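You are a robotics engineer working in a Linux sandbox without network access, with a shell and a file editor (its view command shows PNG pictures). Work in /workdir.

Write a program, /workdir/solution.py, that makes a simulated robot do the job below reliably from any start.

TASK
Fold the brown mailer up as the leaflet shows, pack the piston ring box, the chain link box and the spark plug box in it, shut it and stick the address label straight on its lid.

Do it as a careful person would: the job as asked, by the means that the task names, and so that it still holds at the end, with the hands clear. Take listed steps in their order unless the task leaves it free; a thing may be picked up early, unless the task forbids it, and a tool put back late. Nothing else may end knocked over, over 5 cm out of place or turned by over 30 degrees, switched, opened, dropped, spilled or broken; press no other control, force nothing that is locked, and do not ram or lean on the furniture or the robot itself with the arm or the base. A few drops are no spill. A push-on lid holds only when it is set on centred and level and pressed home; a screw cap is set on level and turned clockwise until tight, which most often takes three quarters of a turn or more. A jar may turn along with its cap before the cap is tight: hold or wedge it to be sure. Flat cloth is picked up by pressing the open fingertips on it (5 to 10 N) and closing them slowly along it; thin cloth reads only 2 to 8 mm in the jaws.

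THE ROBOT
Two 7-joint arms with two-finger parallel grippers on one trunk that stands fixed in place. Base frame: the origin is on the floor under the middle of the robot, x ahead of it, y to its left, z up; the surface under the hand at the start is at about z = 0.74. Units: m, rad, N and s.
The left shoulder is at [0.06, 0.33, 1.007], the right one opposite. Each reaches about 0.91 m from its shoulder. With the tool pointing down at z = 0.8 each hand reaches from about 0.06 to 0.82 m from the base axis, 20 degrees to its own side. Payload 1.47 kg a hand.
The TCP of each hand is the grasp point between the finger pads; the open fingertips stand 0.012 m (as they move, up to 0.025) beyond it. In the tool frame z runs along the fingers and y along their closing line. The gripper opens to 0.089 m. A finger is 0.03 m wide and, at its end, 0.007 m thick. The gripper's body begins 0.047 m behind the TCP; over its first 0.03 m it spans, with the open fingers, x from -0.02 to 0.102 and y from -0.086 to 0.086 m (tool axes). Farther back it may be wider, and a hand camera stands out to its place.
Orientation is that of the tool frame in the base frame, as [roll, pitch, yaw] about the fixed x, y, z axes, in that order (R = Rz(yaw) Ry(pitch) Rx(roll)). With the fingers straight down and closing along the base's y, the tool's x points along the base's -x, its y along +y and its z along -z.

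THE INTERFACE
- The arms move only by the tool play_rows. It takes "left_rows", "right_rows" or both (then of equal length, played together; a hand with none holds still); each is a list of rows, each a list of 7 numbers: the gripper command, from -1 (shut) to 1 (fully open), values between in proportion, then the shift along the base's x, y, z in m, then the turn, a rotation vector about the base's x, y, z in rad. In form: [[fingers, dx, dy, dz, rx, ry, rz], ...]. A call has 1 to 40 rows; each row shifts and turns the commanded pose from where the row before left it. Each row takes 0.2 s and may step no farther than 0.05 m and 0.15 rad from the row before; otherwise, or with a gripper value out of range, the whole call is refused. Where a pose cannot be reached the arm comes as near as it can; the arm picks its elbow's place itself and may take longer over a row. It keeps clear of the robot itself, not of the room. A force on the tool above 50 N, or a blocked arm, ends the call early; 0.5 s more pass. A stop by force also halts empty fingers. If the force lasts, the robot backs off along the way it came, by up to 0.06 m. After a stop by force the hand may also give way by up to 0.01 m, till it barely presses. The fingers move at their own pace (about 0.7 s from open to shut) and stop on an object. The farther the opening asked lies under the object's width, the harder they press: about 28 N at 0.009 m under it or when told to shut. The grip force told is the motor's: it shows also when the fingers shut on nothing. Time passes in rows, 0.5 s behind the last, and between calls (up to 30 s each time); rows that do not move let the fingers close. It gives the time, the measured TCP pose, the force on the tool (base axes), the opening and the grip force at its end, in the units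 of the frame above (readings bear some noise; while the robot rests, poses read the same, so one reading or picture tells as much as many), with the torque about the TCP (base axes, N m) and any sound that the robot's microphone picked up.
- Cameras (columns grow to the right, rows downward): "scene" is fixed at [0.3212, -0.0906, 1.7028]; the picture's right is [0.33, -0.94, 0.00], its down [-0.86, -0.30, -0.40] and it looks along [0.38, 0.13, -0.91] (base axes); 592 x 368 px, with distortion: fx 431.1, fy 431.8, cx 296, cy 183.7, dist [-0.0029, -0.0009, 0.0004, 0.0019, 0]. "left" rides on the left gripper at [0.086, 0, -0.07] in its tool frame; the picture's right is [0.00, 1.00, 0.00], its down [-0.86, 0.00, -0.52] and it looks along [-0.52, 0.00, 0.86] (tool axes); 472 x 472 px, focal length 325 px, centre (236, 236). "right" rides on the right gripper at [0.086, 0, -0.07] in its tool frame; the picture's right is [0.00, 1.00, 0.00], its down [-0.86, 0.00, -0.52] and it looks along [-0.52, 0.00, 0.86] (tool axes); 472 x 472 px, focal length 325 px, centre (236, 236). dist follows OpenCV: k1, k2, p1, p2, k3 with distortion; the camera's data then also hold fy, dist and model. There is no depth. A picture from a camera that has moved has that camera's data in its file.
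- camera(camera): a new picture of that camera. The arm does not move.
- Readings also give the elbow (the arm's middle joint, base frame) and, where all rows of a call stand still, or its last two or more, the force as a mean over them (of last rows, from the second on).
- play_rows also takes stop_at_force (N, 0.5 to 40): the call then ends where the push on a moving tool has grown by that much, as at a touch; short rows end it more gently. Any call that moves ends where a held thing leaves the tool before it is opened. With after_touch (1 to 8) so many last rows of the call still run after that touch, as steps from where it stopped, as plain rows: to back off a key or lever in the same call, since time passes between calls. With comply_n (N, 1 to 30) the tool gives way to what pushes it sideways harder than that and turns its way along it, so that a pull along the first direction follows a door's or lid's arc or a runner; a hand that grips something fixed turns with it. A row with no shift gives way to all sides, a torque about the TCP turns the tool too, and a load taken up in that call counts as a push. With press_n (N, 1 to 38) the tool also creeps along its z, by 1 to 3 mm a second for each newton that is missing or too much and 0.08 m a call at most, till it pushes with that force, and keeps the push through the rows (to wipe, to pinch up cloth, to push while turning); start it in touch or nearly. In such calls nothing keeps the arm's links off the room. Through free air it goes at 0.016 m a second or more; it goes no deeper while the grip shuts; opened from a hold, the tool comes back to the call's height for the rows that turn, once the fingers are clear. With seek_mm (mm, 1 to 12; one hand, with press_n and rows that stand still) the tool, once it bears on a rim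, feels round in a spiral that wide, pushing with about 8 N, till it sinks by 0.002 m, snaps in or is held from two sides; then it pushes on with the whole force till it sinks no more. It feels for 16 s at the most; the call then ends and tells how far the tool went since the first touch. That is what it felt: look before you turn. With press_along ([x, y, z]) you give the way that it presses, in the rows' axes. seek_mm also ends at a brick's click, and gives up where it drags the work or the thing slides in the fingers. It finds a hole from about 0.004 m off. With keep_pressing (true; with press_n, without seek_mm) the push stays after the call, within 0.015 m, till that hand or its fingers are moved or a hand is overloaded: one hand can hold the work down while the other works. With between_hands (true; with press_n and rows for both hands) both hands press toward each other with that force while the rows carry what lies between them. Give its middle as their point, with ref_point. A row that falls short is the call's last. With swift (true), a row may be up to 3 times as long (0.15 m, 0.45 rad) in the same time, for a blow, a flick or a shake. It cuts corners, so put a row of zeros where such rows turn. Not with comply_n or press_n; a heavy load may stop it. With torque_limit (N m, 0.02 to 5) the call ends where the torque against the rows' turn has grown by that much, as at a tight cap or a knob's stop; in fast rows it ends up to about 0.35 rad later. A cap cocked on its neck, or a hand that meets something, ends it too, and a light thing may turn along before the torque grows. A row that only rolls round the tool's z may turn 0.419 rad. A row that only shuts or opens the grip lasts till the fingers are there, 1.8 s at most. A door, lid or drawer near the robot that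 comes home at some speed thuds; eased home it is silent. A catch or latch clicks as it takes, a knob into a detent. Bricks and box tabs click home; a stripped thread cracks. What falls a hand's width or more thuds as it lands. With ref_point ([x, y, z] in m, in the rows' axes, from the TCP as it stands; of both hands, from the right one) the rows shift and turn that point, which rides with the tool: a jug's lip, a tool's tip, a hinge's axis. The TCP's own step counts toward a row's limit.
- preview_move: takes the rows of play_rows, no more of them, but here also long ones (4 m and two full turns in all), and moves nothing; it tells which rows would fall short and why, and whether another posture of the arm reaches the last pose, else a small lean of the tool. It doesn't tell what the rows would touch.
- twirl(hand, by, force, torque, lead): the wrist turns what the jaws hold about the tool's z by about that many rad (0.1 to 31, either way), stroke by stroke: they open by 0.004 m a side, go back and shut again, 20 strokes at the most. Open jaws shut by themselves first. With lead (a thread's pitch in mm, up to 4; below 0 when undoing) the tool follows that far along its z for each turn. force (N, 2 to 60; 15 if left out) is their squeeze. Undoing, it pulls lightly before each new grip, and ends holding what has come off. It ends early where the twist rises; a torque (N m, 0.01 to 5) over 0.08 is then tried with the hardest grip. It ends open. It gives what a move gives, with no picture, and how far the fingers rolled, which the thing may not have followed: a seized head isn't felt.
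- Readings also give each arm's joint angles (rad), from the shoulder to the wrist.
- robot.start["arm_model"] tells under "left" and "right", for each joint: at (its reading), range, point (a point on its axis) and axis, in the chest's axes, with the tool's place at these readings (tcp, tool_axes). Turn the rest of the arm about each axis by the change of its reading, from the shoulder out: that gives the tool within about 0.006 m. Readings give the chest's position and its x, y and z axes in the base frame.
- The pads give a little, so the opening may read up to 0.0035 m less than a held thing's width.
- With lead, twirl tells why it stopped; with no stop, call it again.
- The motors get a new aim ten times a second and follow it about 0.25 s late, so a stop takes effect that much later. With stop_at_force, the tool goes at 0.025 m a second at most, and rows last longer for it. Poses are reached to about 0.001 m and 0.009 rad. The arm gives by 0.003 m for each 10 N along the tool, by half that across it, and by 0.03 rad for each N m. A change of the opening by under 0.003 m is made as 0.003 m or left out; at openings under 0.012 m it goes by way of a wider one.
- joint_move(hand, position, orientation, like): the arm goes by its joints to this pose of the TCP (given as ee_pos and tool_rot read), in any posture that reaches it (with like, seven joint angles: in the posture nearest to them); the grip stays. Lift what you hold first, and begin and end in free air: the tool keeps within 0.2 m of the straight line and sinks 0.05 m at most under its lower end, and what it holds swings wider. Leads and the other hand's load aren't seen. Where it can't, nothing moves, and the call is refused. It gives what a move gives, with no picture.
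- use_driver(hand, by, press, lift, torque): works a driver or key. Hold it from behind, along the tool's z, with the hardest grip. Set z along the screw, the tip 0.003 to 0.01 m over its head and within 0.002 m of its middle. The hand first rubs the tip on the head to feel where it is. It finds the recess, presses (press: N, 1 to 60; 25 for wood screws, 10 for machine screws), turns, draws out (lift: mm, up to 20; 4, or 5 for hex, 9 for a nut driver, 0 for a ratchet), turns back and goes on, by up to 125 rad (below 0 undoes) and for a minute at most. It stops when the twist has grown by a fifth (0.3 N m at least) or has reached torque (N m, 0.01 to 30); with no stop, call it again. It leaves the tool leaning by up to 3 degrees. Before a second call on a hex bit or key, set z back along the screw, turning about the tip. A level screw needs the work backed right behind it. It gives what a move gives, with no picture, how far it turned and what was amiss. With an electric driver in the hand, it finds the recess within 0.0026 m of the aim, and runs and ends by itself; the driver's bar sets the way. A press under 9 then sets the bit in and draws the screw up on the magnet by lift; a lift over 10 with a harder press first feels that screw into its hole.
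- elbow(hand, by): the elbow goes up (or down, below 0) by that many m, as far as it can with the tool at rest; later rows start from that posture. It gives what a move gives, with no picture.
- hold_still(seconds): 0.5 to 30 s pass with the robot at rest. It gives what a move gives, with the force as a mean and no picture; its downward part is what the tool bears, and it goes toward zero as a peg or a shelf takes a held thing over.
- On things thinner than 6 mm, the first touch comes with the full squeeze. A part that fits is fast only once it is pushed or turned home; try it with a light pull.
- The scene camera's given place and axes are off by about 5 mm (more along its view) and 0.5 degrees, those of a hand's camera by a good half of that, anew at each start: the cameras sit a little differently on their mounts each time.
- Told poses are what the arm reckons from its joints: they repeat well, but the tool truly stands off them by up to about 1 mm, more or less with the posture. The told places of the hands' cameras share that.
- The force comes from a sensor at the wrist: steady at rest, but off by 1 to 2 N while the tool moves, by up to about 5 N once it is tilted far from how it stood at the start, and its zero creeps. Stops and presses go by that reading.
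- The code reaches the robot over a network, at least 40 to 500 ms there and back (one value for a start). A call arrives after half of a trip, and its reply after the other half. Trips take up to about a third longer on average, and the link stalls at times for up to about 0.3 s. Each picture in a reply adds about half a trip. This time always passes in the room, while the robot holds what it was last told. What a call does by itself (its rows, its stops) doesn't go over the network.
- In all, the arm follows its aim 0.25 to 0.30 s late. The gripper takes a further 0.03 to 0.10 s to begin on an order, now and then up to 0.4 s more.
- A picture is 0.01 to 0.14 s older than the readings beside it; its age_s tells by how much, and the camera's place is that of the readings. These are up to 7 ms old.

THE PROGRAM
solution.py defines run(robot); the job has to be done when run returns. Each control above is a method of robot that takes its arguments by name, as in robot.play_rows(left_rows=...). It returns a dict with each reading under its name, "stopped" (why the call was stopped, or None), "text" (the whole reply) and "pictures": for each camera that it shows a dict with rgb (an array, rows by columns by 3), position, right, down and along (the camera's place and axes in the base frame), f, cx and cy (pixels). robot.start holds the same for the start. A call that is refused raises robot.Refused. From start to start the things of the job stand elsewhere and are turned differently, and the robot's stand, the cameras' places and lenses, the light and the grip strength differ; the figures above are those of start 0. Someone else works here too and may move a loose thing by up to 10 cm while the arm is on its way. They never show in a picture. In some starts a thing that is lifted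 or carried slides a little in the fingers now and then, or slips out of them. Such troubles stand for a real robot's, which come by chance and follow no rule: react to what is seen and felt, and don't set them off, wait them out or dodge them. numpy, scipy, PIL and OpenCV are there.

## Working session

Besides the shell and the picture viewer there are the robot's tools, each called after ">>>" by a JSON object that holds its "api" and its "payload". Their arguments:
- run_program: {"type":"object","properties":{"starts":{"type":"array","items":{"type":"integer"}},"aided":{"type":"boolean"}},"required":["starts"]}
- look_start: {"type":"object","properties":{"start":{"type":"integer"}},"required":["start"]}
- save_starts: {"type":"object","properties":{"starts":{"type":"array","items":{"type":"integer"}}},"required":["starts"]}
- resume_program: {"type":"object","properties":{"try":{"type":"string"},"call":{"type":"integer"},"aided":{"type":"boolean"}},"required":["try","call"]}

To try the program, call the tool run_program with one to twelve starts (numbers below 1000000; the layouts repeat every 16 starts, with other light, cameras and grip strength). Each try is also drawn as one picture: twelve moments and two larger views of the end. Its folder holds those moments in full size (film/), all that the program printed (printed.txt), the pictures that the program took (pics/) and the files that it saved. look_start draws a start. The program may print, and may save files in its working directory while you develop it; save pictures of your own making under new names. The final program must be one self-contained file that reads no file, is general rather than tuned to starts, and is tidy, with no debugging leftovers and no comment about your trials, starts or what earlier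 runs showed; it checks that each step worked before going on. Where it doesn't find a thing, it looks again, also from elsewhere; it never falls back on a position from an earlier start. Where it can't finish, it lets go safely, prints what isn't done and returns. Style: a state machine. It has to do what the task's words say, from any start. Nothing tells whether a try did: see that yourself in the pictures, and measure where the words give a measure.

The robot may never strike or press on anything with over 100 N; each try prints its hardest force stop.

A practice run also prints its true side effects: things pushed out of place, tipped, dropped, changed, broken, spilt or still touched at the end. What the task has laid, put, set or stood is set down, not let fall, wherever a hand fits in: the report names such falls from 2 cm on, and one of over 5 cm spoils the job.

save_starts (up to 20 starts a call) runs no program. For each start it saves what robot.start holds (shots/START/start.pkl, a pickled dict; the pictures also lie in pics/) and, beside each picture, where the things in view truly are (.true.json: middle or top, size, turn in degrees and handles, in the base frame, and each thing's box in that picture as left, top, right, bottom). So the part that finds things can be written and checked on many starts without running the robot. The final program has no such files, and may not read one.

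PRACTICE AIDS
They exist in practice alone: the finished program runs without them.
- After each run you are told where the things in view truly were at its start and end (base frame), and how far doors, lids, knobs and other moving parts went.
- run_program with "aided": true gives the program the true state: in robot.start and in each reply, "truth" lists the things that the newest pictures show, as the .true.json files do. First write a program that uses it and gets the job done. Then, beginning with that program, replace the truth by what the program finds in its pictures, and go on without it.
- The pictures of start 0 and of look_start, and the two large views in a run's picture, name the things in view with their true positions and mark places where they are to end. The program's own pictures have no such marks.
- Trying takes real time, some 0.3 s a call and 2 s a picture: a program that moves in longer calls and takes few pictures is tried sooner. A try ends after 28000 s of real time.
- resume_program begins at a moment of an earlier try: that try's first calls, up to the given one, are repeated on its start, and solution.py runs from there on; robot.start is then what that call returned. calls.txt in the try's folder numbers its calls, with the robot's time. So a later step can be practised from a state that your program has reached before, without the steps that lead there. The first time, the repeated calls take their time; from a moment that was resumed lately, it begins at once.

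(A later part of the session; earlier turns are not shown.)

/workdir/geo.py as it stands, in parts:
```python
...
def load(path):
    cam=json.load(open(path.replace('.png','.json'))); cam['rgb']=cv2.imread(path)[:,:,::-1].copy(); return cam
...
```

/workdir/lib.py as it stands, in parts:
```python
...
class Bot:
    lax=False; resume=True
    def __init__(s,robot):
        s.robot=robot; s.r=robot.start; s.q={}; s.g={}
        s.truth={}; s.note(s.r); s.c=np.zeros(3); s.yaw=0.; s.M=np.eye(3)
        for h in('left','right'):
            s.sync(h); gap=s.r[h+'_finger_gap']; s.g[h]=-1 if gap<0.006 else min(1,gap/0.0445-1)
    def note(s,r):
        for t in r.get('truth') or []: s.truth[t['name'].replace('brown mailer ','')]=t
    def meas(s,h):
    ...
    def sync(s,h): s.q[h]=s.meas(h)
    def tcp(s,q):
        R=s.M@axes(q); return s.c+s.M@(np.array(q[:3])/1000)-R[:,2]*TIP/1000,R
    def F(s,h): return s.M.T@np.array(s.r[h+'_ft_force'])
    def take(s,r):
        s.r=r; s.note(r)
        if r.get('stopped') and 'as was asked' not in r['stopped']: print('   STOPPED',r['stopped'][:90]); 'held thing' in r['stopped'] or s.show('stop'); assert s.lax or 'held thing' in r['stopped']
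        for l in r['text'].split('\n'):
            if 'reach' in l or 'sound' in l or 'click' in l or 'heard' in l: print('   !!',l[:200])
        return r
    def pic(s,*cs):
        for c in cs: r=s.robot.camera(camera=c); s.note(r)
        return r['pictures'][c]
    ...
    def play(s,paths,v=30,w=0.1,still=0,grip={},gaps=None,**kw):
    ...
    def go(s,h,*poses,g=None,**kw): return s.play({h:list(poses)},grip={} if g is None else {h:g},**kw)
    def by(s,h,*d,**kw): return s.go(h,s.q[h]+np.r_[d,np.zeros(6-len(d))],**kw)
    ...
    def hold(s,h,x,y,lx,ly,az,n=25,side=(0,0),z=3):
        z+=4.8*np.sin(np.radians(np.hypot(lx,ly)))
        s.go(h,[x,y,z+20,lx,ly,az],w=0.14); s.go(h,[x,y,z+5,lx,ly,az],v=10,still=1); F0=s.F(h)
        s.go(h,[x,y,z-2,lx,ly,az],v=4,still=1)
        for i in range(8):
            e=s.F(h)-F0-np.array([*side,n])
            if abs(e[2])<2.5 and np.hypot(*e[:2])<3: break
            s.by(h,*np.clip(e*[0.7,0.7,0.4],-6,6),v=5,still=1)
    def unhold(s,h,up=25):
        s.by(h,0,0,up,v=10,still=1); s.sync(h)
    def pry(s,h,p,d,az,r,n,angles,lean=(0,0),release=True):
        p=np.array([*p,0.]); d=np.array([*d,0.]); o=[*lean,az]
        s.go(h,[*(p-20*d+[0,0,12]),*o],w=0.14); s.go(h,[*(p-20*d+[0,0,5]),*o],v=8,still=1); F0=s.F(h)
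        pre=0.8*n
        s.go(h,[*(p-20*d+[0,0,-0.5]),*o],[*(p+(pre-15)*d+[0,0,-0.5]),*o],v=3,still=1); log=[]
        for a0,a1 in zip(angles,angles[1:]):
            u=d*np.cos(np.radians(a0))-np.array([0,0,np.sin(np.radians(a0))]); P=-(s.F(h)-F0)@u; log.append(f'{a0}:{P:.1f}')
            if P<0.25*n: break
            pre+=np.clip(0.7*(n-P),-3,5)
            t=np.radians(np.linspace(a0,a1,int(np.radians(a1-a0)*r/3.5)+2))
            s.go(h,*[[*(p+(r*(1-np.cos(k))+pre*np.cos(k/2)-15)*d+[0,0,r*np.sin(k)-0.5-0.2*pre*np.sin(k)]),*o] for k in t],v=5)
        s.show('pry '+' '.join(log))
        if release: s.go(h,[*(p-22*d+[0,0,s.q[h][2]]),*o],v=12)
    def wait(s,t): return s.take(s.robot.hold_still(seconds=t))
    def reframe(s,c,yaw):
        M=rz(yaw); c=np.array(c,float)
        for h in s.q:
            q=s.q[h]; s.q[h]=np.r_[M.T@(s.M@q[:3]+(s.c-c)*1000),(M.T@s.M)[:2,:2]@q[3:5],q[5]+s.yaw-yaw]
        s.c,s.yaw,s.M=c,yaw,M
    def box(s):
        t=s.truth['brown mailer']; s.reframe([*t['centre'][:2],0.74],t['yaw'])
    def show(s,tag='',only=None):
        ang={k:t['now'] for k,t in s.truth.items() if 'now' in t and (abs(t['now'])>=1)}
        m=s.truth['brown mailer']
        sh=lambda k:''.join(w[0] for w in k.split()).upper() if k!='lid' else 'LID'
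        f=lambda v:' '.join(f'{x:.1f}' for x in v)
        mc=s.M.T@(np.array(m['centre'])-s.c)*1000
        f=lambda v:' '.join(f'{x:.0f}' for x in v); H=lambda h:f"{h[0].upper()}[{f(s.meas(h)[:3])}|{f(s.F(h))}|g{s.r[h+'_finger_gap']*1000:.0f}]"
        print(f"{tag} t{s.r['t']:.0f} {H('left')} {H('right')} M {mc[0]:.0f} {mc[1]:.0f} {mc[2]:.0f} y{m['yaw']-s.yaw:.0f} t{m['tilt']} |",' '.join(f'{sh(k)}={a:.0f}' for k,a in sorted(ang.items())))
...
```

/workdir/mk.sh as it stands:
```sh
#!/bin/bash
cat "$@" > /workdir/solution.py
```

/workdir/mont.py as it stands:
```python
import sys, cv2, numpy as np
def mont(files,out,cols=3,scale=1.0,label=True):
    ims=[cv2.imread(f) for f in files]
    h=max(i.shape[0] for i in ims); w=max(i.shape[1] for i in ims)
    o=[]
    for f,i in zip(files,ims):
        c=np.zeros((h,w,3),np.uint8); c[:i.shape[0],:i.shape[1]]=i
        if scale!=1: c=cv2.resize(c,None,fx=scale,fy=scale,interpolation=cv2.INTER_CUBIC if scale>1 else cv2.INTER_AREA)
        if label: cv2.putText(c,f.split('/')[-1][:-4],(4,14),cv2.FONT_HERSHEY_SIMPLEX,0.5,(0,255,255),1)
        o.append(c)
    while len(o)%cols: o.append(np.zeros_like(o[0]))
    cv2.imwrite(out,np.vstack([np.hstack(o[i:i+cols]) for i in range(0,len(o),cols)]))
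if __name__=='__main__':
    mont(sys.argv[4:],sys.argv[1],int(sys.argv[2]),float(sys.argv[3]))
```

```bash
cd /workdir; cat > steps.py <<'EOF'
def S(a): return np.sin(np.radians(a))
def C(a): return np.cos(np.radians(a))
def front(b):
    b.play({'left':[[-60,30,150,-25,10,180]],'right':[[120,-140,150,0,0,270]]},v=45,w=0.14,grip={'left':0,'right':0})
    b.hold('left',20,36,-25,10,180,32,(0,5))
    b.pry('right',(40,-115),(0,1),270,61,13,[0,10,22,40,60])
    at=lambda y,z:[40,y-15,z,0,0,270]
    b.go('right',at(-122,1),v=12); b.go('right',at(-106,1),at(-101,12),at(-91,24),at(-58,30),at(-25,38),at(-19,30),at(-17,24),v=7)
    b.wait(8); b.show('fw'); b.go('right',at(-30,38),at(-75,40),at(-75,90),[170,-60,100,25,0,270],v=20)
def back1(b):
    b.go('right',[170,200,130,25,0,270],[40,297,60,25,0,270],v=40)
    b.pry('right',(40,277),(0,-1),270,223,4.5,[0,4,10,20,35,48],lean=(25,0)); b.show('rel')
    b.unhold('left',100)
def back2(b):
    b.go('left',[-165,0,110,-25,0,-90],v=40,w=0.14); b.hold('left',-165,0,-25,0,-90,28); b.show('hold')
    edge=lambda a,h,x,lx:[x,54+223*C(a)+15,223*S(a)-h,lx,0,270]
    face=lambda r,a,ly:[-20,54+r*C(a)+1.5*S(a)+15*C(ly),1.5+r*S(a)-1.5*C(a)-15*S(ly),0,ly,270]
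    b.go('right',[40,297,45,25,0,270],edge(22,35,40,25),v=15); b.show('eng')
    b.go('right',*[edge(a,30,40-(a-30),25-(a-30)/2.4) for a in(30,40,50,60,70,80,90)],v=12); b.show('90')
    b.go('right',face(180,100,8),face(150,112,18),face(100,125,24),v=12); b.show('125')
    for r,a,l in((55,135,24),(48,142,20),(45,148,18),(45,152,16)): b.go('right',face(r,a,l),v=8,still=1); b.show(a)
    b.wait(8); b.go('right',face(55,135,24),face(70,110,35),face(75,70,45),v=10); b.show('rel'); b.pic('scene')
EOF
cat > e.py <<'EOF'
def run(robot):
    b=Bot(robot); b.box()
    front(b); back1(b); back2(b)
EOF
./mk.sh lib.py steps.py e.py; sed -i 's/z=3):\n//' lib.py; grep -n "p-20\*d" lib.py | head -3
```

```text
106:        s.go(h,[*(p-20*d+[0,0,12]),*o],w=0.14); s.go(h,[*(p-20*d+[0,0,5]),*o],v=8,still=1); F0=s.F(h)
108:        s.go(h,[*(p-20*d+[0,0,-0.5]),*o],[*(p+(pre-15)*d+[0,0,-0.5]),*o],v=3,still=1); log=[]
```

>>> {"api": "run_program", "payload": {"starts": [13], "aided": true}}

```text
start 13: the program crashed; ended at 65 s after 28 calls; force stops 1, the hardest at 50 N; side effects: parcel is still touched; picture: runs/030_start13/film.png
truly, at the start (base frame, m): brown mailer middle [0.459, -0.053, 0.741], turned -94.0 degrees; piston ring box middle [0.447, 0.264, 0.748], turned -10.0 degrees; brown mailer inside top [0.463, -0.053, 0.743], turned -94.0 degrees; chain link box middle [0.726, 0.177, 0.748], turned 61.0 degrees; spark plug box middle [0.581, 0.235, 0.75], turned -64.0 degrees; address label middle [0.638, -0.281, 0.815], turned -114.0 degrees; brown mailer right outer wall middle [0.45, -0.175, 0.741], turned to -0.0 degrees (shut 90.0, open 0.0); brown mailer right wall top middle [0.447, -0.21, 0.741], turned to 0.0 degrees (shut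 90.0, open 0.0); brown mailer right front ear middle [0.367, -0.158, 0.741], turned to -0.0 degrees (shut 90.0, open 0.0); brown mailer right inner wall middle [0.445, -0.244, 0.741], turned to 0.0 degrees (shut 90.0, open 0.0); brown mailer right back ear middle [0.535, -0.17, 0.741], turned to 0.0 degrees (shut 90.0, open 0.0); brown mailer front wall middle [0.374, -0.047, 0.741], turned to 0.0 degrees (shut 90.0, open 0.0); brown mailer left inner wall middle [0.473, 0.138, 0.741], turned to 0.0 degrees (shut 90.0, open 0.0); new cylinder barrel middle [0.44, 0.428, 0.778], turned -90.0 degrees; brown mailer back wall middle [0.544, -0.059, 0.741], turned to -0.0 degrees (shut 90.0, open 0.0); brown mailer left wall top middle [0.47, 0.104, 0.741], turned to 0.0 degrees (shut 90.0, open 0.0)
truly, at the end (base frame, m): brown mailer middle [0.46, -0.054, 0.741], turned -94.0 degrees; piston ring box middle [0.447, 0.264, 0.748], turned -10.0 degrees; brown mailer inside top [0.464, -0.054, 0.743], turned -94.0 degrees; chain link box middle [0.726, 0.177, 0.748], turned 61.0 degrees; spark plug box middle [0.581, 0.235, 0.75], turned -64.0 degrees; address label middle [0.638, -0.281, 0.815], turned -114.0 degrees; brown mailer back wall middle [0.545, -0.06, 0.742], turned to 0.0 degrees (shut 90.0, open 0.0); brown mailer tuck flap middle [0.709, -0.071, 0.742], turned to -0.1 degrees (shut 90.0, open 0.0); brown mailer front wall middle [0.403, -0.05, 0.773], turned to 84.4 degrees (shut 90.0, open 0.0); brown mailer right back ear middle [0.536, -0.171, 0.742], turned to 0.2 degrees (shut 90.0, open 0.0); brown mailer right outer wall middle [0.451, -0.176, 0.741], turned to 0.0 degrees (shut 90.0, open 0.0); brown mailer left back ear middle [0.552, 0.051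, 0.742], turned to 0.0 degrees (shut 90.0, open 0.0); brown mailer lid middle [0.629, -0.066, 0.742], turned to 0.0 degrees (shut 90.0, open 0.0); brown mailer right lid wing middle [0.622, -0.168, 0.742], turned to -0.0 degrees (shut 90.0, open 0.0); brown mailer left outer wall middle [0.469, 0.069, 0.742], turned to 0.3 degrees (shut 90.0, open 0.0); brown mailer right front ear middle [0.393, -0.16, 0.771], turned to -6.3 degrees (shut 90.0, open 0.0)
truly, parts that move: brown mailer right outer wall turns from 90 (shut) to 0 (open) degrees: -0 at the start, -0 to -0 on the way, 0 at the end; brown mailer right wall top turns from 90 (shut) to 0 (open) degrees: 0 at the start, 0 to 0 on the way, -0 at the end; brown mailer right front ear turns from 90 (shut) to 0 (open) degrees: -0 at the start, -18.6 to 0.1 on the way, -6.3 at the end; brown mailer right inner wall turns from 90 (shut) to 0 (open) degrees: 0 at the start, 0 to 0 on the way, -0 at the end; brown mailer right back ear turns from 90 (shut) to 0 (open) degrees: 0 at the start, 0 to 0.2 on the way, 0.2 at the end; brown mailer front wall turns from 90 (shut) to 0 (open) degrees: 0 at the start, 0 to 143.2 on the way, 84.4 at the end; brown mailer left inner wall turns from 90 (shut) to 0 (open) degrees: 0 at the start, 0 to 0 on the way, 0 at the end; brown mailer back wall turns from 90 (shut) to 0 (open) degrees: -0 at the start, -0 to 0.2 on the way, 0 at the end
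pry 0:17.1 10:10.6 22:13.8 40:16.9 t37 L[21 39 9|-1 6 32|g0] R[41 -98 53|3 -8 7|g0] M 1 3 1 y1 t0 | FW=60
fw t54 L[21 38 9|-1 6 32|g0] R[39 -31 28|1 -4 9|g0] M 1 3 1 y1 t0 | FW=143 LFE=-19 RFE=-19
   STOPPED stopped in row 6 (left hand): the force on the tool passed its limit at 50 N (the readings
stop t65 L[21 37 10|-0 -1 2|g0] R[44 295 2|0 -0 1|g0] M 1 1 1 y0 t0 | FW=84 LFE=-19 RFE=-6
Traceback (most recent call last):
  File "solution.py", line 159, in run
    front(b); back1(b); back2(b)
              ~~~~~^^^
  File "solution.py", line 146, in back1
    b.pry('right',(40,277),(0,-1),270,223,4.5,[0,4,10,20,35,48],lean=(25,0)); b.show('rel')
    ~~~~~^^^^^^^^^^^^^^^^^^^^^^^^^^^^^^^^^^^^^^^^^^^^^^^^^^^^^^^^^^^^^^^^^^^
  File "solution.py", line 108, in pry
    s.go(h,[*(p-20*d+[0,0,-0.5]),*o],[*(p+(pre-15)*d+[0,0,-0.5]),*o],v=3,still=1); log=[]
    ~~~~^^^^^^^^^^^^^^^^^^^^^^^^^^^^^^^^^^^^^^^^^^^^^^^^^^^^^^^^^^^^^^^^^^^^^^^^^
  File "solution.py", line 90, in go
    def go(s,h,*poses,g=None,**kw): return s.play({h:list(poses)},grip={} if g is None else {h:g},**kw)
                                           ~~~~~~^^^^^^^^^^^^^^^^^^^^^^^^^^^^^^^^^^^^^^^^^^^^^^^^^^^^^^
  File "solution.py", line 69, in play
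    r=s.take(s.robot.play_rows(**{h+'_rows':s.rows(s.q[h],seq[h][a:a+40],gs[h][a:a+40]) for h in hs},**kw))
  File "solution.py", line 44, in take
    if r.get('stopped') and 'as was asked' not in r['stopped']: print('   STOPPED',r['stopped'][:90]); 'held thing' in r['stopped'] or s.show('stop'); assert s.lax or 'held thing' in r['stopped']
                                                                                                                                                              ^^^^^^^^^^^^^^^^^^^^^^^^^^^^^^^^^^^^^
AssertionError
```

View /workdir/runs/030_start13/film.png

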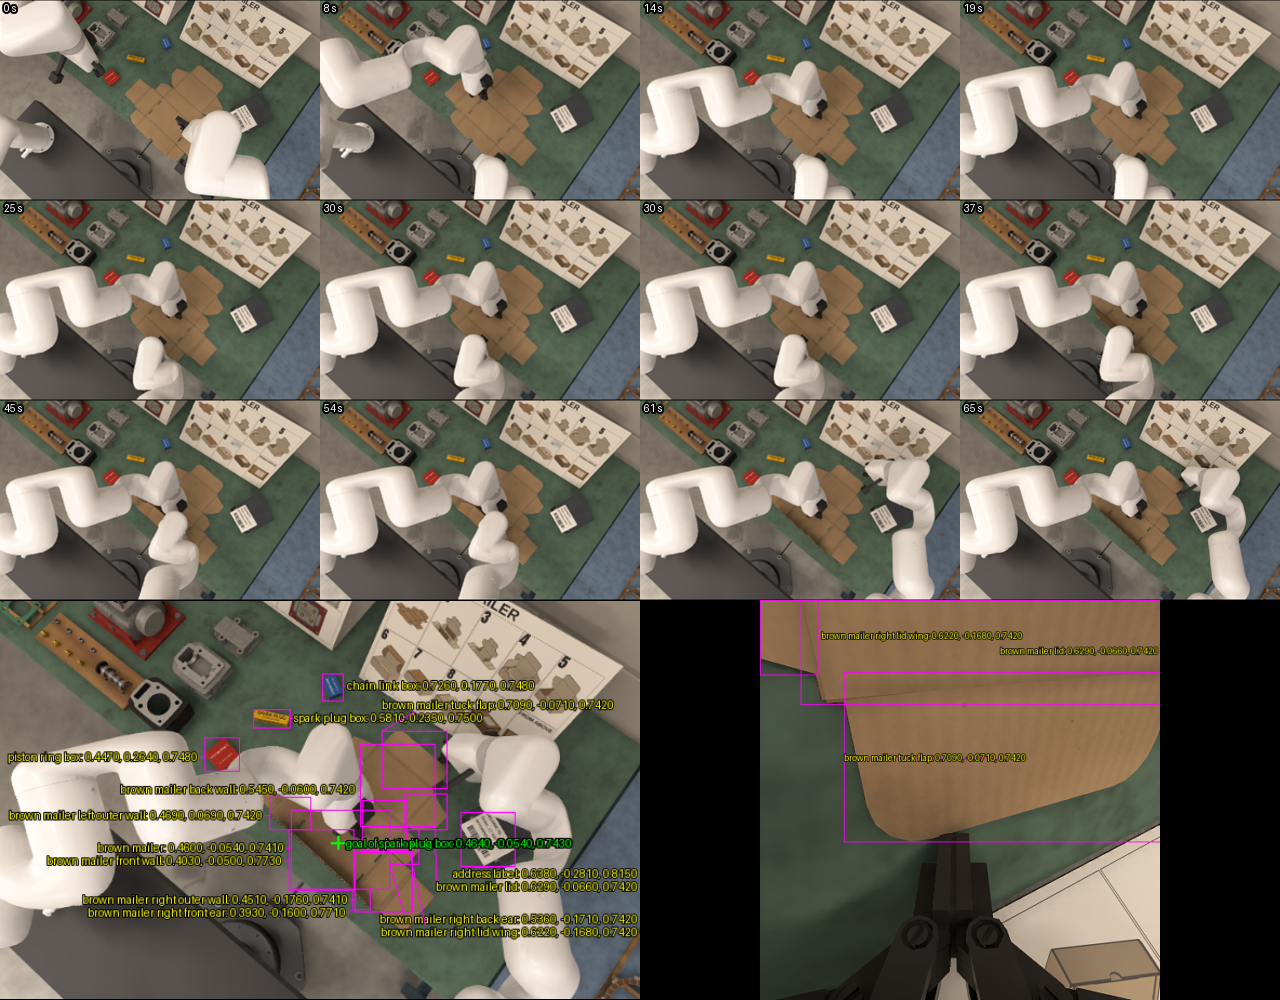

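```bash
cd /workdir; tail -8 runs/030_start13/calls.txt; grep -rh "the readings" runs/*/printed.txt | sort | uniq -c | sort -rn | head -5 | cut -c1-400
```

```text
21 40.0 s play_rows
22 45.0 s play_rows
23 53.7 s hold_still
24 57.4 s play_rows
25 60.5 s play_rows
26 61.7 s play_rows
27 62.9 s play_rows
28 64.8 s play_rows
      2    STOPPED stopped in row 9 (right hand): the force on the tool passed its limit at 56 N (the readings are from after the stop); the commanded pose is now the me
      2    STOPPED stopped in row 9 (right hand): the force on the tool passed its limit at 50 N (the readings are from after the stop); the commanded pose is now the me
      1    STOPPED stopped in row 9 (right hand): the force on the tool passed its limit at 52 N (the readings are from after the stop); the commanded pose is now the me
      1    STOPPED stopped in row 8 (right hand): the force on the tool passed its limit at 58 N (the readings are from after the stop); the commanded pose is now the me
      1    STOPPED stopped in row 8 (left hand): the force on the tool passed its limit at 50 N (the readings are from after the stop); the commanded pose is now the mea
```

```bash
cd /workdir; cat > e.py <<'EOF'
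def run(robot):
    r=robot.start
    def sh(r): print(r['t'],np.array(r['left_ee_pos']),r['left_ft_force'],np.array(r['right_ee_pos']),r['right_ft_force'],np.round(r['left_elbow'],3),r.get('stopped'))
    sh(r)
    for i in range(3):
        r=robot.play_rows(right_rows=[[-1,0,0,-0.0018,0,0,0],[-1,0,0,0,0,0,0]]); sh(r)
    for i in range(4):
        r=robot.play_rows(right_rows=[[-1,-0.002,0,0,0,0,0],[-1,0,0,0,0,0,0]]); sh(r)
    print(r['text'][:1500])
EOF
./mk.sh lib.py steps.py e.py
```

```text
(no output)
```

>>> {"api": "resume_program", "payload": {"try": "030_start13", "call": 27, "aided": true}}

```text
start 13: the program ran to its end; ended at 71 s after 7 calls; force stops 0; side effects: parcel is still touched; parcel flap is still touched; picture: runs/031_start13/film.png
truly, at the start (base frame, m): brown mailer middle [0.459, -0.053, 0.741], turned -94.0 degrees; piston ring box middle [0.447, 0.264, 0.748], turned -10.0 degrees; brown mailer inside top [0.463, -0.053, 0.743], turned -94.0 degrees; chain link box middle [0.726, 0.177, 0.748], turned 61.0 degrees; spark plug box middle [0.581, 0.235, 0.75], turned -64.0 degrees; address label middle [0.638, -0.281, 0.815], turned -114.0 degrees; brown mailer right outer wall middle [0.45, -0.175, 0.741], turned to -0.0 degrees (shut 90.0, open 0.0); brown mailer right wall top middle [0.447, -0.21, 0.741], turned to 0.0 degrees (shut 90.0, open 0.0); brown mailer right front ear middle [0.367, -0.158, 0.741], turned to -0.0 degrees (shut 90.0, open 0.0); brown mailer right inner wall middle [0.445, -0.244, 0.741], turned to 0.0 degrees (shut 90.0, open 0.0); brown mailer right back ear middle [0.535, -0.17, 0.741], turned to 0.0 degrees (shut 90.0, open 0.0); brown mailer front wall middle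 [0.374, -0.047, 0.741], turned to 0.0 degrees (shut 90.0, open 0.0); brown mailer left inner wall middle [0.473, 0.138, 0.741], turned to 0.0 degrees (shut 90.0, open 0.0); new cylinder barrel middle [0.44, 0.428, 0.778], turned -90.0 degrees; brown mailer back wall middle [0.544, -0.059, 0.741], turned to -0.0 degrees (shut 90.0, open 0.0); brown mailer left wall top middle [0.47, 0.104, 0.741], turned to 0.0 degrees (shut 90.0, open 0.0)
truly, at the end (base frame, m): brown mailer middle [0.46, -0.054, 0.741], turned -94.0 degrees; piston ring box middle [0.447, 0.264, 0.748], turned -10.0 degrees; brown mailer inside top [0.464, -0.054, 0.743], turned -94.0 degrees; chain link box middle [0.726, 0.177, 0.748], turned 61.0 degrees; spark plug box middle [0.581, 0.235, 0.75], turned -64.0 degrees; address label middle [0.638, -0.281, 0.815], turned -114.0 degrees; brown mailer back wall middle [0.545, -0.06, 0.742], turned to 0.1 degrees (shut 90.0, open 0.0); brown mailer tuck flap middle [0.709, -0.072, 0.742], turned to -0.1 degrees (shut 90.0, open 0.0); brown mailer front wall middle [0.403, -0.05, 0.773], turned to 84.5 degrees (shut 90.0, open 0.0); brown mailer right back ear middle [0.535, -0.171, 0.742], turned to 0.2 degrees (shut 90.0, open 0.0); brown mailer right outer wall middle [0.451, -0.176, 0.742], turned to 0.0 degrees (shut 90.0, open 0.0); brown mailer left back ear middle [0.552, 0.051, 0.742], turned to 0.0 degrees (shut 90.0, open 0.0); brown mailer lid middle [0.629, -0.066, 0.742], turned to -0.0 degrees (shut 90.0, open 0.0); brown mailer right lid wing middle [0.621, -0.168, 0.742], turned to -0.0 degrees (shut 90.0, open 0.0); brown mailer left outer wall middle [0.468, 0.068, 0.742], turned to 0.1 degrees (shut 90.0, open 0.0); brown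 mailer right front ear middle [0.392, -0.16, 0.771], turned to -6.3 degrees (shut 90.0, open 0.0)
truly, parts that move: brown mailer right outer wall turns from 90 (shut) to 0 (open) degrees: -0 at the start, -0 to -0 on the way, 0 at the end; brown mailer right wall top turns from 90 (shut) to 0 (open) degrees: 0 at the start, 0 to 0 on the way, -0 at the end; brown mailer right front ear turns from 90 (shut) to 0 (open) degrees: -0 at the start, -18.6 to 0.1 on the way, -6.3 at the end; brown mailer right inner wall turns from 90 (shut) to 0 (open) degrees: 0 at the start, 0 to 0 on the way, -0 at the end; brown mailer right back ear turns from 90 (shut) to 0 (open) degrees: 0 at the start, 0 to 0.2 on the way, 0.2 at the end; brown mailer front wall turns from 90 (shut) to 0 (open) degrees: 0 at the start, 0 to 143.2 on the way, 84.5 at the end; brown mailer left inner wall turns from 90 (shut) to 0 (open) degrees: 0 at the start, 0 to 0 on the way, 0 at the end; brown mailer back wall turns from 90 (shut) to 0 (open) degrees: -0 at the start, -0 to 0.2 on the way, 0.1 at the end
62.9 [ 0.4999 -0.0659  0.7707] [5.5, 0.8, 32.5] [ 0.7515 -0.1239  0.7676] [0.0, -0.1, 0.4] [0.205 0.16  1.203] None
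64.0 [ 0.4999 -0.0659  0.7707] [5.6, 0.7, 32.5] [ 0.7517 -0.1239  0.766 ] [0.3, -0.2, 0.7] [0.205 0.16  1.203] None
65.2 [ 0.4999 -0.0659  0.7707] [5.4, 0.8, 32.6] [ 0.7516 -0.1241  0.764 ] [0.7, -0.4, 1.3] [0.205 0.16  1.203] None
66.3 [ 0.4998 -0.0659  0.7707] [5.5, 0.7, 32.5] [ 0.7516 -0.1241  0.764 ] [0.1, -0.7, 3.4] [0.205 0.16  1.203] None
67.5 [ 0.4998 -0.0659  0.7707] [5.3, 0.8, 32.6] [ 0.7514 -0.1242  0.764 ] [3.6, 0.1, 2.6] [0.205 0.16  1.203] None
68.7 [ 0.4991 -0.0659  0.7705] [4.5, 1.2, 33.1] [ 0.7502 -0.1253  0.7643] [5.4, 0.6, 1.5] [0.205 0.16  1.203] None
69.8 [ 0.4985 -0.0659  0.7705] [3.5, 1.5, 33.6] [ 0.7493 -0.1262  0.7642] [7.5, -0.8, 0.6] [0.205 0.16  1.203] None
71.0 [ 0.4979 -0.066   0.7707] [2.3, 1.9, 34.4] [ 0.748  -0.1275  0.7641] [8.9, -1.3, 0.2] [0.205 0.16  1.204] None
t: 71.0
left_ee_pos: [0.4979, -0.066, 0.7707]
left_tool_rot: [-2.983, 0.449, 1.532]
left_ft_force: [2.3, 1.9, 34.4]
left_torque: [0.19, -0.04, -0.04]
left_finger_gap: 0.0
left_finger_force: 22.3
left_joint angles: [0.963, 0.686, -0.422, 1.775, 1.011, 0.894, 1.408]
left_elbow: [0.2052, 0.1599, 1.204]
right_ee_pos: [0.748, -0.1275, 0.7641]
right_tool_rot: [2.707, 0.016, 3.068]
right_ft_force: [8.9, -1.3, 0.2]
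right_torque: [0.03, -0.22, -0.07]
right_finger_gap: 0.0
right_finger_force: 21.7
right_joint angles: [2.831, -1.288, -2.199, 1.079, -0.571, 0.958, -2.712]
right_elbow: [0.3491, -0.3781, 1.059]
right joints allow a turn about the tool's z of: [5.934, -0.349]
chest position: [-0.0005, 0.0003, 1.0071]
chest axes: [[1.0, 0.0, 0.0003], [0.0, 1.0, -0.0001], [-0.0003, 0.0001, 1.0]]
```

```bash
cd /workdir; python3 - <<'EOF'
s=open('lib.py').read()
a=s.index("    def pry("); b=s.index("    def wait(")
s=s[:a]+'''    def pry(s,h,p,d,az,r,n,angles,lean=(0,0),release=True):
        p=np.array([*p,4.8*np.sin(np.radians(np.hypot(*lean)))]); d=np.array([*d,0.]); o=[*lean,az]
        s.go(h,[*(p-25*d+[0,0,12]),*o],w=0.14); s.go(h,[*(p-25*d+[0,0,5]),*o],v=8,still=1); F0=s.F(h)
        pre=0.6*n
        s.go(h,[*(p-25*d+[0,0,-0.3]),*o],[*(p+(pre-15)*d+[0,0,-0.3]),*o],v=3,still=1); log=[]
        for i in range(5):
            P=-(s.F(h)-F0)@d; log.append(f'({P:.1f})')
            if P>0.8*n: break
            pre+=min(0.7*(n-P),4); s.go(h,[*(p+(pre-15)*d+[0,0,-0.3]),*o],v=3,still=1)
        for a0,a1 in zip(angles,angles[1:]):
            u=d*np.cos(np.radians(a0))-np.array([0,0,np.sin(np.radians(a0))]); P=-(s.F(h)-F0)@u; log.append(f'{a0}:{P:.1f}')
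            if P<0.25*n: break
            pre+=np.clip(0.7*(n-P),-3,5)
            t=np.radians(np.linspace(a0,a1,int(np.radians(a1-a0)*r/3.5)+2))
            s.go(h,*[[*(p+(r*(1-np.cos(k))+pre*np.cos(k/2)-15)*d+[0,0,r*np.sin(k)-0.3-0.2*pre*np.sin(k)]),*o] for k in t],v=5)
        s.show('pry '+' '.join(log))
        if release: s.go(h,[*(p-25*d)[:2],s.q[h][2],*o],v=12)
'''+s[b:]
open('lib.py','w').write(s)
EOF
cat > e.py <<'EOF'
def run(robot):
    b=Bot(robot); b.box()
    back1(b); back2(b)
EOF
./mk.sh lib.py steps.py e.py
```

```text
(no output)
```

>>> {"api": "resume_program", "payload": {"try": "030_start13", "call": 24, "aided": true}}

```text
start 13: the program ran to its end; ended at 132 s after 29 calls; force stops 0; side effects: parcel left inner is still touched; picture: runs/032_start13/film.png
truly, at the start (base frame, m): brown mailer middle [0.459, -0.053, 0.741], turned -94.0 degrees; piston ring box middle [0.447, 0.264, 0.748], turned -10.0 degrees; brown mailer inside top [0.463, -0.053, 0.743], turned -94.0 degrees; chain link box middle [0.726, 0.177, 0.748], turned 61.0 degrees; spark plug box middle [0.581, 0.235, 0.75], turned -64.0 degrees; address label middle [0.638, -0.281, 0.815], turned -114.0 degrees; brown mailer right outer wall middle [0.45, -0.175, 0.741], turned to -0.0 degrees (shut 90.0, open 0.0); brown mailer right wall top middle [0.447, -0.21, 0.741], turned to 0.0 degrees (shut 90.0, open 0.0); brown mailer right front ear middle [0.367, -0.158, 0.741], turned to -0.0 degrees (shut 90.0, open 0.0); brown mailer right inner wall middle [0.445, -0.244, 0.741], turned to 0.0 degrees (shut 90.0, open 0.0); brown mailer right back ear middle [0.535, -0.17, 0.741], turned to 0.0 degrees (shut 90.0, open 0.0); brown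 mailer front wall middle [0.374, -0.047, 0.741], turned to 0.0 degrees (shut 90.0, open 0.0); brown mailer left inner wall middle [0.473, 0.138, 0.741], turned to 0.0 degrees (shut 90.0, open 0.0); new cylinder barrel middle [0.44, 0.428, 0.778], turned -90.0 degrees; brown mailer back wall middle [0.544, -0.059, 0.741], turned to -0.0 degrees (shut 90.0, open 0.0); brown mailer left wall top middle [0.47, 0.104, 0.741], turned to 0.0 degrees (shut 90.0, open 0.0)
truly, at the end (base frame, m): brown mailer middle [0.454, -0.053, 0.742], turned -93.0 degrees; piston ring box middle [0.447, 0.264, 0.748], turned -10.0 degrees; brown mailer inside top [0.458, -0.053, 0.743], turned -93.0 degrees; chain link box middle [0.726, 0.177, 0.748], turned 61.0 degrees; spark plug box middle [0.581, 0.235, 0.75], turned -64.0 degrees; address label middle [0.638, -0.281, 0.815], turned -114.0 degrees; brown mailer left wall top middle [0.463, 0.104, 0.741], turned to -1.1 degrees (shut 90.0, open 0.0); brown mailer left inner wall middle [0.465, 0.138, 0.741], turned to 1.3 degrees (shut 90.0, open 0.0); brown mailer left outer wall middle [0.461, 0.07, 0.741], turned to -0.0 degrees (shut 90.0, open 0.0); brown mailer back wall middle [0.539, -0.058, 0.742], turned to -0.0 degrees (shut 90.0, open 0.0); brown mailer left front ear middle [0.401, 0.062, 0.771], turned to -6.3 degrees (shut 90.0, open 0.0); brown mailer left back ear middle [0.544, 0.053, 0.742], turned to 0.0 degrees (shut 90.0, open 0.0); brown mailer lid middle [0.623, -0.063, 0.742], turned to 0.1 degrees (shut 90.0, open 0.0); brown mailer front wall middle [0.397, -0.049, 0.773], turned to 84.4 degrees (shut 90.0, open 0.0); brown mailer left lid wing middle [0.629, 0.039, 0.742], turned to 0.1 degrees (shut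 90.0, open 0.0); brown mailer right back ear middle [0.531, -0.169, 0.742], turned to 0.2 degrees (shut 90.0, open 0.0)
truly, parts that move: brown mailer right outer wall turns from 90 (shut) to 0 (open) degrees: -0 at the start, -0 to -0 on the way, 0 at the end; brown mailer right wall top turns from 90 (shut) to 0 (open) degrees: 0 at the start, 0 to 0 on the way, -0 at the end; brown mailer right front ear turns from 90 (shut) to 0 (open) degrees: -0 at the start, -18.6 to 0.1 on the way, -6.3 at the end; brown mailer right inner wall turns from 90 (shut) to 0 (open) degrees: 0 at the start, 0 to 0 on the way, -0 at the end; brown mailer right back ear turns from 90 (shut) to 0 (open) degrees: 0 at the start, 0 to 0.2 on the way, 0.2 at the end; brown mailer front wall turns from 90 (shut) to 0 (open) degrees: 0 at the start, 0 to 143.2 on the way, 84.4 at the end; brown mailer left inner wall turns from 90 (shut) to 0 (open) degrees: 0 at the start, 0 to 1.3 on the way, 1.3 at the end; brown mailer back wall turns from 90 (shut) to 0 (open) degrees: -0 at the start, -0 to 10.7 on the way, -0 at the end
pry (3.5) (5.0) 0:5.0 4:4.9 10:3.4 20:3.0 35:-0.1 t80 L[21 34 9|-2 4 33|g0] R[40 249 129|0 -0 0|g0] M 0 -1 1 y0 t0 | FW=84 LFE=-6 RFE=-6 TF=4
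rel t82 L[21 34 9|-2 4 33|g0] R[40 303 129|0 0 1|g0] M 0 -1 1 y0 t0 | FW=84 LFE=-6 RFE=-6 TF=4
hold t103 L[-164 0 3|1 -1 28|g0] R[41 303 129|0 -0 0|g0] M -1 -8 2 y0 t0 | FW=84 LFE=-6 LIW=1 RFE=-6
eng t105 L[-164 0 3|0 -1 28|g0] R[40 277 49|0 0 1|g0] M -1 -8 2 y0 t0 | FW=84 LFE=-6 LIW=1 RFE=-6
90 t112 L[-164 0 3|1 -1 28|g0] R[-19 70 193|-0 0 -0|g0] M -1 -8 2 y0 t0 | FW=84 LFE=-6 LIW=1 LWT=-1 RFE=-6
125 t115 L[-164 0 3|0 -2 30|g0] R[-20 12 79|-0 -0 0|g0] M -1 -8 2 y0 t0 | FW=84 LFE=-6 LIW=1 LWT=-1 RFE=-6
135 t117 L[-164 0 3|0 -1 28|g0] R[-19 31 36|0 -0 -0|g0] M -1 -8 2 y0 t0 | FW=84 LFE=-6 LIW=1 LWT=-1 RFE=-6
142 t118 L[-164 0 3|0 -1 28|g0] R[-19 32 28|0 0 -0|g0] M -1 -8 2 y0 t0 | FW=84 LFE=-6 LIW=1 LWT=-1 RFE=-6
148 t119 L[-164 0 3|1 -1 28|g0] R[-19 32 22|0 0 -0|g0] M -1 -8 2 y0 t0 | FW=84 LFE=-6 LIW=1 LWT=-1 RFE=-6
152 t121 L[-164 0 3|1 -1 28|g0] R[-19 30 20|-0 0 -0|g0] M -1 -8 2 y0 t0 | FW=84 LFE=-6 LIW=1 LWT=-1 RFE=-6
   !! right hand out of reach, approached as far as the arm can: row 7 (row 7: joint 1 at its end (1 is at the shoulder); short by 0.008 m and 0.035 rad)
rel t132 L[-164 0 3|0 -1 28|g0] R[-19 56 59|-0 -0 -0|g0] M -1 -8 2 y0 t0 | FW=84 LFE=-6 LIW=1 LWT=-1 RFE=-6
```

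```bash
cd /workdir; python3 -c "
import pickle,numpy as np
s=pickle.load(open('shots/13/start.pkl','rb'))
for h in('left','right'):
    m=s['arm_model'][h]; print(h,[k for k in m])
    for j in m['joints']: print('  ',j)
    print('  ',m['tcp'],m['tool_axes'])
for n in range(16):
    s=pickle.load(open(f'shots/{n}/start.pkl','rb')); print(n,s['left_ee_pos'],s['right_ee_pos'],np.round(s['right_joint angles'],2),s['chest position'])
"; grep -rh "out of reach" runs/*/printed.txt | cut -c1-220 | sort | uniq -c | sort -rn | head -12
```

```text
left ['at', 'range', 'point', 'axis', 'slides', 'tcp', 'tool_axes']
      7 ['stopped', 'text', 't', 'left_ee_pos', 'left_tool_rot', 'left_ft_force', 'left_torque', 'left_finger_gap', 'left_finger_force', 'left_joint angles', 'left_elbow', 'right_ee_pos', 'right_tool_rot', 'right_ft_force', 'rig
      3    !! right hand out of reach, approached as far as the arm can: row 1 (row 1: the arm would meet the robot's body; short by 0.005 m and 0.017 rad)
      2    !! right hand out of reach, approached as far as the arm can: row 1 (row 1: the arm would meet the robot's body; short by 0.008 m and 0.017 rad)
      1 right hand out of reach, approached as far as the arm can: row 2 (row 2: the arm is stretched; short by 0.021 m and 0.0 rad)
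      1 right hand out of reach, approached as far as the arm can: row 15 (row 15: the arm is stretched; short by 0.029 m and 0.017 rad)
      1 right hand out of reach, approached as far as the arm can: row 12 (row 12: joint 7 at its end (1 is at the shoulder); short by 0.001 m and 0.105 rad)
      1 right hand out of reach, approached as far as the arm can: row 1 (row 1: the arm is stretched; short by 0.032 m and 0.0 rad)
      1 right hand out of reach, approached as far as the arm can: row 1 (row 1: the arm is stretched; short by 0.031 m and 0.0 rad)
      1 right hand out of reach, approached as far as the arm can: row 1 (row 1: the arm is stretched; short by 0.016 m and 0.087 rad)
      1 right hand out of reach, approached as far as the arm can: row 1 (row 1: joint 7 at its end (1 is at the shoulder); short by 0.001 m and 0.087 rad)
      1    !! right hand out of reach, approached as far as the arm can: row 7 (row 7: joint 1 at its end (1 is at the shoulder); short by 0.008 m and 0.035 rad)
      1    !! right hand out of reach, approached as far as the arm can: row 2 (row 2: the arm would meet the robot's body; short by 0.013 m and 0.052 rad)Traceback (most recent call last):
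  File "<string>", line 6, in <module>
    for j in m['joints']: print('  ',j)
             ~^^^^^^^^^^
KeyError: 'joints'
```

```bash
cd /workdir; python3 -c "
import pickle,numpy as np
np.set_printoptions(precision=3,suppress=True,linewidth=200)
s=pickle.load(open('shots/13/start.pkl','rb'))
for h in('left','right'):
    m=s['arm_model'][h]; print(h)
    print(np.c_[m['at'],m['range'],m['point'],m['axis']])
    print('  ',m['tcp'],m['tool_axes'])
for n in range(16):
    s=pickle.load(open(f'shots/{n}/start.pkl','rb')); print(n,np.array(s['left_ee_pos']),np.array(s['right_ee_pos']),np.round(s['right_joint angles'],2),s['chest position'][2])
"
```

```text
left
[[ 1.217 -3.054  3.054  0.06   0.33   0.     0.     0.    -1.   ]
 [-0.591 -2.025  2.059  0.06   0.33   0.     0.938  0.346  0.   ]
 [-0.694 -3.054  3.054  0.004  0.483  0.243  0.193 -0.523 -0.831]
 [ 2.142 -0.052  3.159  0.047  0.463  0.266  0.537  0.765 -0.356]
 [-0.366 -3.054  3.054  0.341  0.276  0.308 -0.795  0.6    0.088]
 [ 1.482 -1.658  3.107  0.341  0.276  0.308  0.602  0.798 -0.   ]
 [-2.495 -3.054  3.054  0.402  0.23   0.211  0.     0.     1.   ]]
   [0.4014, 0.2304, 0.0608] [[-1.0, -0.0008, 0.0004], [-0.0008, 1.0, -0.0002], [-0.0004, -0.0002, -1.0]]
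right
[[ 1.147 -3.054  3.054  0.06  -0.33   0.     0.     0.     1.   ]
 [-0.337 -2.025  2.059  0.06  -0.33   0.    -0.912  0.411  0.   ]
 [-0.631 -3.054  3.054  0.02  -0.418  0.277 -0.136 -0.302  0.944]
 [ 2.046 -0.052  3.159  0.065 -0.395  0.29  -0.507  0.839  0.195]
 [-0.201 -3.054  3.054  0.366 -0.214  0.299  0.819  0.54  -0.194]
 [ 1.376 -1.658  3.107  0.366 -0.214  0.299 -0.551  0.835 -0.001]
 [-2.559 -3.054  3.054  0.429 -0.172  0.202  0.    -0.001 -1.   ]]
   [0.4295, -0.1726, 0.0518] [[-1.0, -0.0005, -0.0002], [-0.0005, 1.0, -0.0006], [0.0002, -0.0006, -1.0]]
0 [0.505 0.406 0.989] [ 0.445 -0.13   1.056] [ 0.97 -0.18 -0.45  1.96 -0.08  1.34 -2.6 ] 1.0071
1 [0.442 0.14  1.058] [ 0.427 -0.176  1.004] [ 1.44 -0.45 -0.89  2.19 -0.36  1.26 -2.44] 1.007
2 [0.434 0.161 1.044] [ 0.415 -0.205  1.052] [ 1.4  -0.57 -0.82  2.13 -0.41  1.44 -2.42] 1.0069
3 [0.408 0.344 1.057] [ 0.448 -0.117  1.016] [ 0.64 -0.12 -0.13  2.03 -0.02  1.23 -2.63] 1.0071
4 [0.386 0.256 1.086] [ 0.454 -0.09   1.038] [ 0.45 -0.06  0.09  1.91  0.    1.3  -2.6 ] 1.007
5 [0.406 0.222 1.047] [ 0.43  -0.17   1.018] [ 1.16 -0.32 -0.66  2.15 -0.21  1.26 -2.55] 1.007
6 [0.445 0.218 1.012] [ 0.546 -0.201  0.982] [-0.98  0.45  1.44  1.86 -0.47  1.26 -2.54] 1.007
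7 [0.486 0.389 0.995] [ 0.455 -0.086  1.038] [ 0.46 -0.05  0.09  1.9   0.    1.3  -2.59] 1.0071
8 [0.366 0.283 1.087] [ 0.446 -0.127  1.026] [ 0.81 -0.15 -0.3   2.02 -0.04  1.26 -2.61] 1.007
9 [0.473 0.409 1.036] [ 0.461 -0.039  1.007] [ 0.41  0.07  0.22  1.85 -0.02  1.23 -2.5 ] 1.007
10 [0.473 0.242 1.009] [ 0.568 -0.277  0.995] [ 2.04 -0.78 -1.5   1.76 -0.78  1.48 -2.49] 1.007
11 [0.465 0.263 1.025] [ 0.51  -0.184  0.976] [ 2.02 -0.54 -1.47  1.98 -0.56  1.27 -2.4 ] 1.007
12 [0.493 0.297 1.002] [ 0.438 -0.149  1.048] [ 1.45 -0.34 -0.87  2.02 -0.26  1.36 -2.47] 1.0069
13 [0.401 0.231 1.068] [ 0.43  -0.173  1.059] [ 1.15 -0.34 -0.63  2.05 -0.2   1.38 -2.56] 1.0071
14 [0.292 0.656 1.063] [ 0.45  -0.107  1.023] [ 0.52 -0.1  -0.    1.98 -0.    1.25 -2.62] 1.0069
15 [0.43  0.249 1.033] [ 0.445 -0.125  1.003] [ 0.74 -0.14 -0.23  2.08 -0.04  1.19 -2.63] 1.0072
```

```bash
cd /workdir; python3 - <<'EOF'
s=open('lib.py').read()
s=s.replace("log.append(f'{a0}:{P:.1f}')\n","log.append(f'{a0}:{P:.1f}'); s.verbose and s.show(log[-1])\n").replace("lax=False; resume=True","lax=False; resume=True; verbose=False")
s=s.replace("""        s.by(h,0,0,up,v=10,still=1); s.sync(h)""","""        m=s.meas(h); m[3:]=s.q[h][3:]
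        s.go(h,m+[0,0,1,0,0,0],v=4); s.by(h,0,0,up,v=15,still=1); s.sync(h)""")
s=s.replace("""    def unhold(""","""    def posture(s,h,q):
        p,R=s.tcp(q); sg=1 if h=='left' else -1; a=-sg*np.arctan2(p[1]-0.33*sg,p[0]-0.06)
        j7=-sg*(np.radians(q[5]+s.yaw))-a*-1 if False else a+sg*np.radians(q[5]+s.yaw)
        s.take(s.robot.joint_move(hand=h,position=list(map(float,p)),orientation=list(map(float,Rot.from_matrix(R).as_euler('xyz'))),like=[float(a),0.3,0,1.8,0,1.0,float(j7)])); s.q[h]=np.array(q,float); s.sync(h)
        print(h,np.round(s.r[h+'_joint angles'],2))
    def unhold(""").replace("j7=-sg*(np.radians(q[5]+s.yaw))-a*-1 if False else a+","j7=a+")
open('lib.py','w').write(s)
EOF
cat > e.py <<'EOF'
def run(robot):
    b=Bot(robot); b.box()
    b.go('right',[170,120,130,0,0,270],v=40); print(np.round(b.r['right_joint angles'],2))
    b.posture('right',[150,200,110,0,0,250])
    b.go('right',[110,250,60,15,0,250],v=40); b.verbose=True
    d=np.array([-0.345,-0.939])
    b.pry('right',(95,208.8),d,250,160,7,[0,3,7,12,18,25,33,42],lean=(14,-5)); b.show('rel'); print(np.round(b.r['right_joint angles'],2))
EOF
./mk.sh lib.py steps.py e.py
```

```text
(no output)
```

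>>> {"api": "resume_program", "payload": {"try": "030_start13", "call": 24, "aided": true}}

```text
start 13: the program ran to its end; ended at 75 s after 10 calls; force stops 0; side effects: parcel is still touched; picture: runs/033_start13/film.png
truly, at the start (base frame, m): brown mailer middle [0.459, -0.053, 0.741], turned -94.0 degrees; piston ring box middle [0.447, 0.264, 0.748], turned -10.0 degrees; brown mailer inside top [0.463, -0.053, 0.743], turned -94.0 degrees; chain link box middle [0.726, 0.177, 0.748], turned 61.0 degrees; spark plug box middle [0.581, 0.235, 0.75], turned -64.0 degrees; address label middle [0.638, -0.281, 0.815], turned -114.0 degrees; brown mailer right outer wall middle [0.45, -0.175, 0.741], turned to -0.0 degrees (shut 90.0, open 0.0); brown mailer right wall top middle [0.447, -0.21, 0.741], turned to 0.0 degrees (shut 90.0, open 0.0); brown mailer right front ear middle [0.367, -0.158, 0.741], turned to -0.0 degrees (shut 90.0, open 0.0); brown mailer right inner wall middle [0.445, -0.244, 0.741], turned to 0.0 degrees (shut 90.0, open 0.0); brown mailer right back ear middle [0.535, -0.17, 0.741], turned to 0.0 degrees (shut 90.0, open 0.0); brown mailer front wall middle [0.374, -0.047, 0.741], turned to 0.0 degrees (shut 90.0, open 0.0); brown mailer left inner wall middle [0.473, 0.138, 0.741], turned to 0.0 degrees (shut 90.0, open 0.0); new cylinder barrel middle [0.44, 0.428, 0.778], turned -90.0 degrees; brown mailer back wall middle [0.544, -0.059, 0.741], turned to -0.0 degrees (shut 90.0, open 0.0); brown mailer left wall top middle [0.47, 0.104, 0.741], turned to 0.0 degrees (shut 90.0, open 0.0)
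truly, at the end (base frame, m): brown mailer middle [0.461, -0.054, 0.741], turned -93.0 degrees; piston ring box middle [0.447, 0.264, 0.748], turned -10.0 degrees; brown mailer inside top [0.465, -0.054, 0.743], turned -93.0 degrees; chain link box middle [0.726, 0.177, 0.748], turned 61.0 degrees; spark plug box middle [0.581, 0.235, 0.75], turned -64.0 degrees; address label middle [0.638, -0.281, 0.815], turned -114.0 degrees; brown mailer back wall middle [0.547, -0.059, 0.742], turned to 0.1 degrees (shut 90.0, open 0.0); brown mailer right lid wing middle [0.625, -0.166, 0.742], turned to -0.0 degrees (shut 90.0, open 0.0); brown mailer front wall middle [0.405, -0.051, 0.773], turned to 84.5 degrees (shut 90.0, open 0.0); brown mailer right back ear middle [0.539, -0.17, 0.742], turned to 0.2 degrees (shut 90.0, open 0.0); brown mailer right outer wall middle [0.454, -0.176, 0.742], turned to 0.0 degrees (shut 90.0, open 0.0); brown mailer tuck flap middle [0.711, -0.069, 0.742], turned to -0.0 degrees (shut 90.0, open 0.0); label feeder middle [0.682, -0.3, 0.777], turned -114.0 degrees; brown mailer lid middle [0.631, -0.064, 0.742], turned to -0.1 degrees (shut 90.0, open 0.0); brown mailer left outer wall middle [0.468, 0.068, 0.742], turned to 0.1 degrees (shut 90.0, open 0.0); brown mailer right front ear middle [0.396, -0.162, 0.771], turned to -6.3 degrees (shut 90.0, open 0.0)
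truly, parts that move: brown mailer right outer wall turns from 90 (shut) to 0 (open) degrees: -0 at the start, -0 to -0 on the way, 0 at the end; brown mailer right wall top turns from 90 (shut) to 0 (open) degrees: 0 at the start, 0 to 0 on the way, -0 at the end; brown mailer right front ear turns from 90 (shut) to 0 (open) degrees: -0 at the start, -6.3 to -0 on the way, -6.3 at the end; brown mailer right inner wall turns from 90 (shut) to 0 (open) degrees: 0 at the start, 0 to 0 on the way, -0 at the end; brown mailer right back ear turns from 90 (shut) to 0 (open) degrees: 0 at the start, 0 to 0.2 on the way, 0.2 at the end; brown mailer front wall turns from 90 (shut) to 0 (open) degrees: 0 at the start, 0 to 84.5 on the way, 84.5 at the end; brown mailer left inner wall turns from 90 (shut) to 0 (open) degrees: 0 at the start, 0 to 0 on the way, 0 at the end; brown mailer back wall turns from 90 (shut) to 0 (open) degrees: -0 at the start, -0 to 0.1 on the way, 0.1 at the end
[ 2.38 -0.48 -2.06  1.91 -0.5   1.05 -2.54]
right [ 0.07  0.55  0.15  1.57 -0.09  1.03 -2.49]
0:14.6 t69 L[20 35 9|-1 5 32|g0] R[102 235 27|2 17 24|g0] M 0 0 1 y0 t0 | FW=84 LFE=-6 RFE=-6
3:10.8 t71 L[20 35 9|-1 5 32|g0] R[101 233 27|-0 15 15|g0] M 0 -1 1 y0 t0 | FW=84 LFE=-6 RFE=-6
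7:1.9 t72 L[20 35 9|-1 5 32|g0] R[99 228 28|-2 8 7|g0] M 0 -1 1 y0 t0 | FW=84 LFE=-6 RFE=-6
12:-7.2 t74 L[20 35 9|-1 5 32|g0] R[98 217 34|-0 0 0|g0] M 0 -1 1 y0 t0 | FW=84 LFE=-6 RFE=-6
pry (14.6) 0:14.6 3:10.8 7:1.9 12:-7.2 t74 L[20 35 9|-1 5 32|g0] R[98 217 34|-0 0 0|g0] M 0 -1 1 y0 t0 | FW=84 LFE=-6 RFE=-6
rel t75 L[20 35 9|-1 5 33|g0] R[105 232 35|0 0 0|g0] M 0 -1 1 y0 t0 | FW=84 LFE=-6 RFE=-6
[-0.04  0.71  0.27  1.61  0.07  0.7  -2.64]
```

```bash
cd /workdir; python3 -c "
import cv2
im=cv2.imread('runs/033_start13/film.png'); print(im.shape)
"; ls runs/033_start13/film; python3 mont.py tmp/a.png 2 1.3 $(ls runs/033_start13/film/* | sed -n '7p;9p')
```

```text
(1000, 1280, 3)
00_54s.png
01_54s.png
02_59s.png
03_59s.png
04_59s.png
05_64s.png
06_64s.png
07_71s.png
08_71s.png
09_71s.png
10_75s.png
11_75s.png
```

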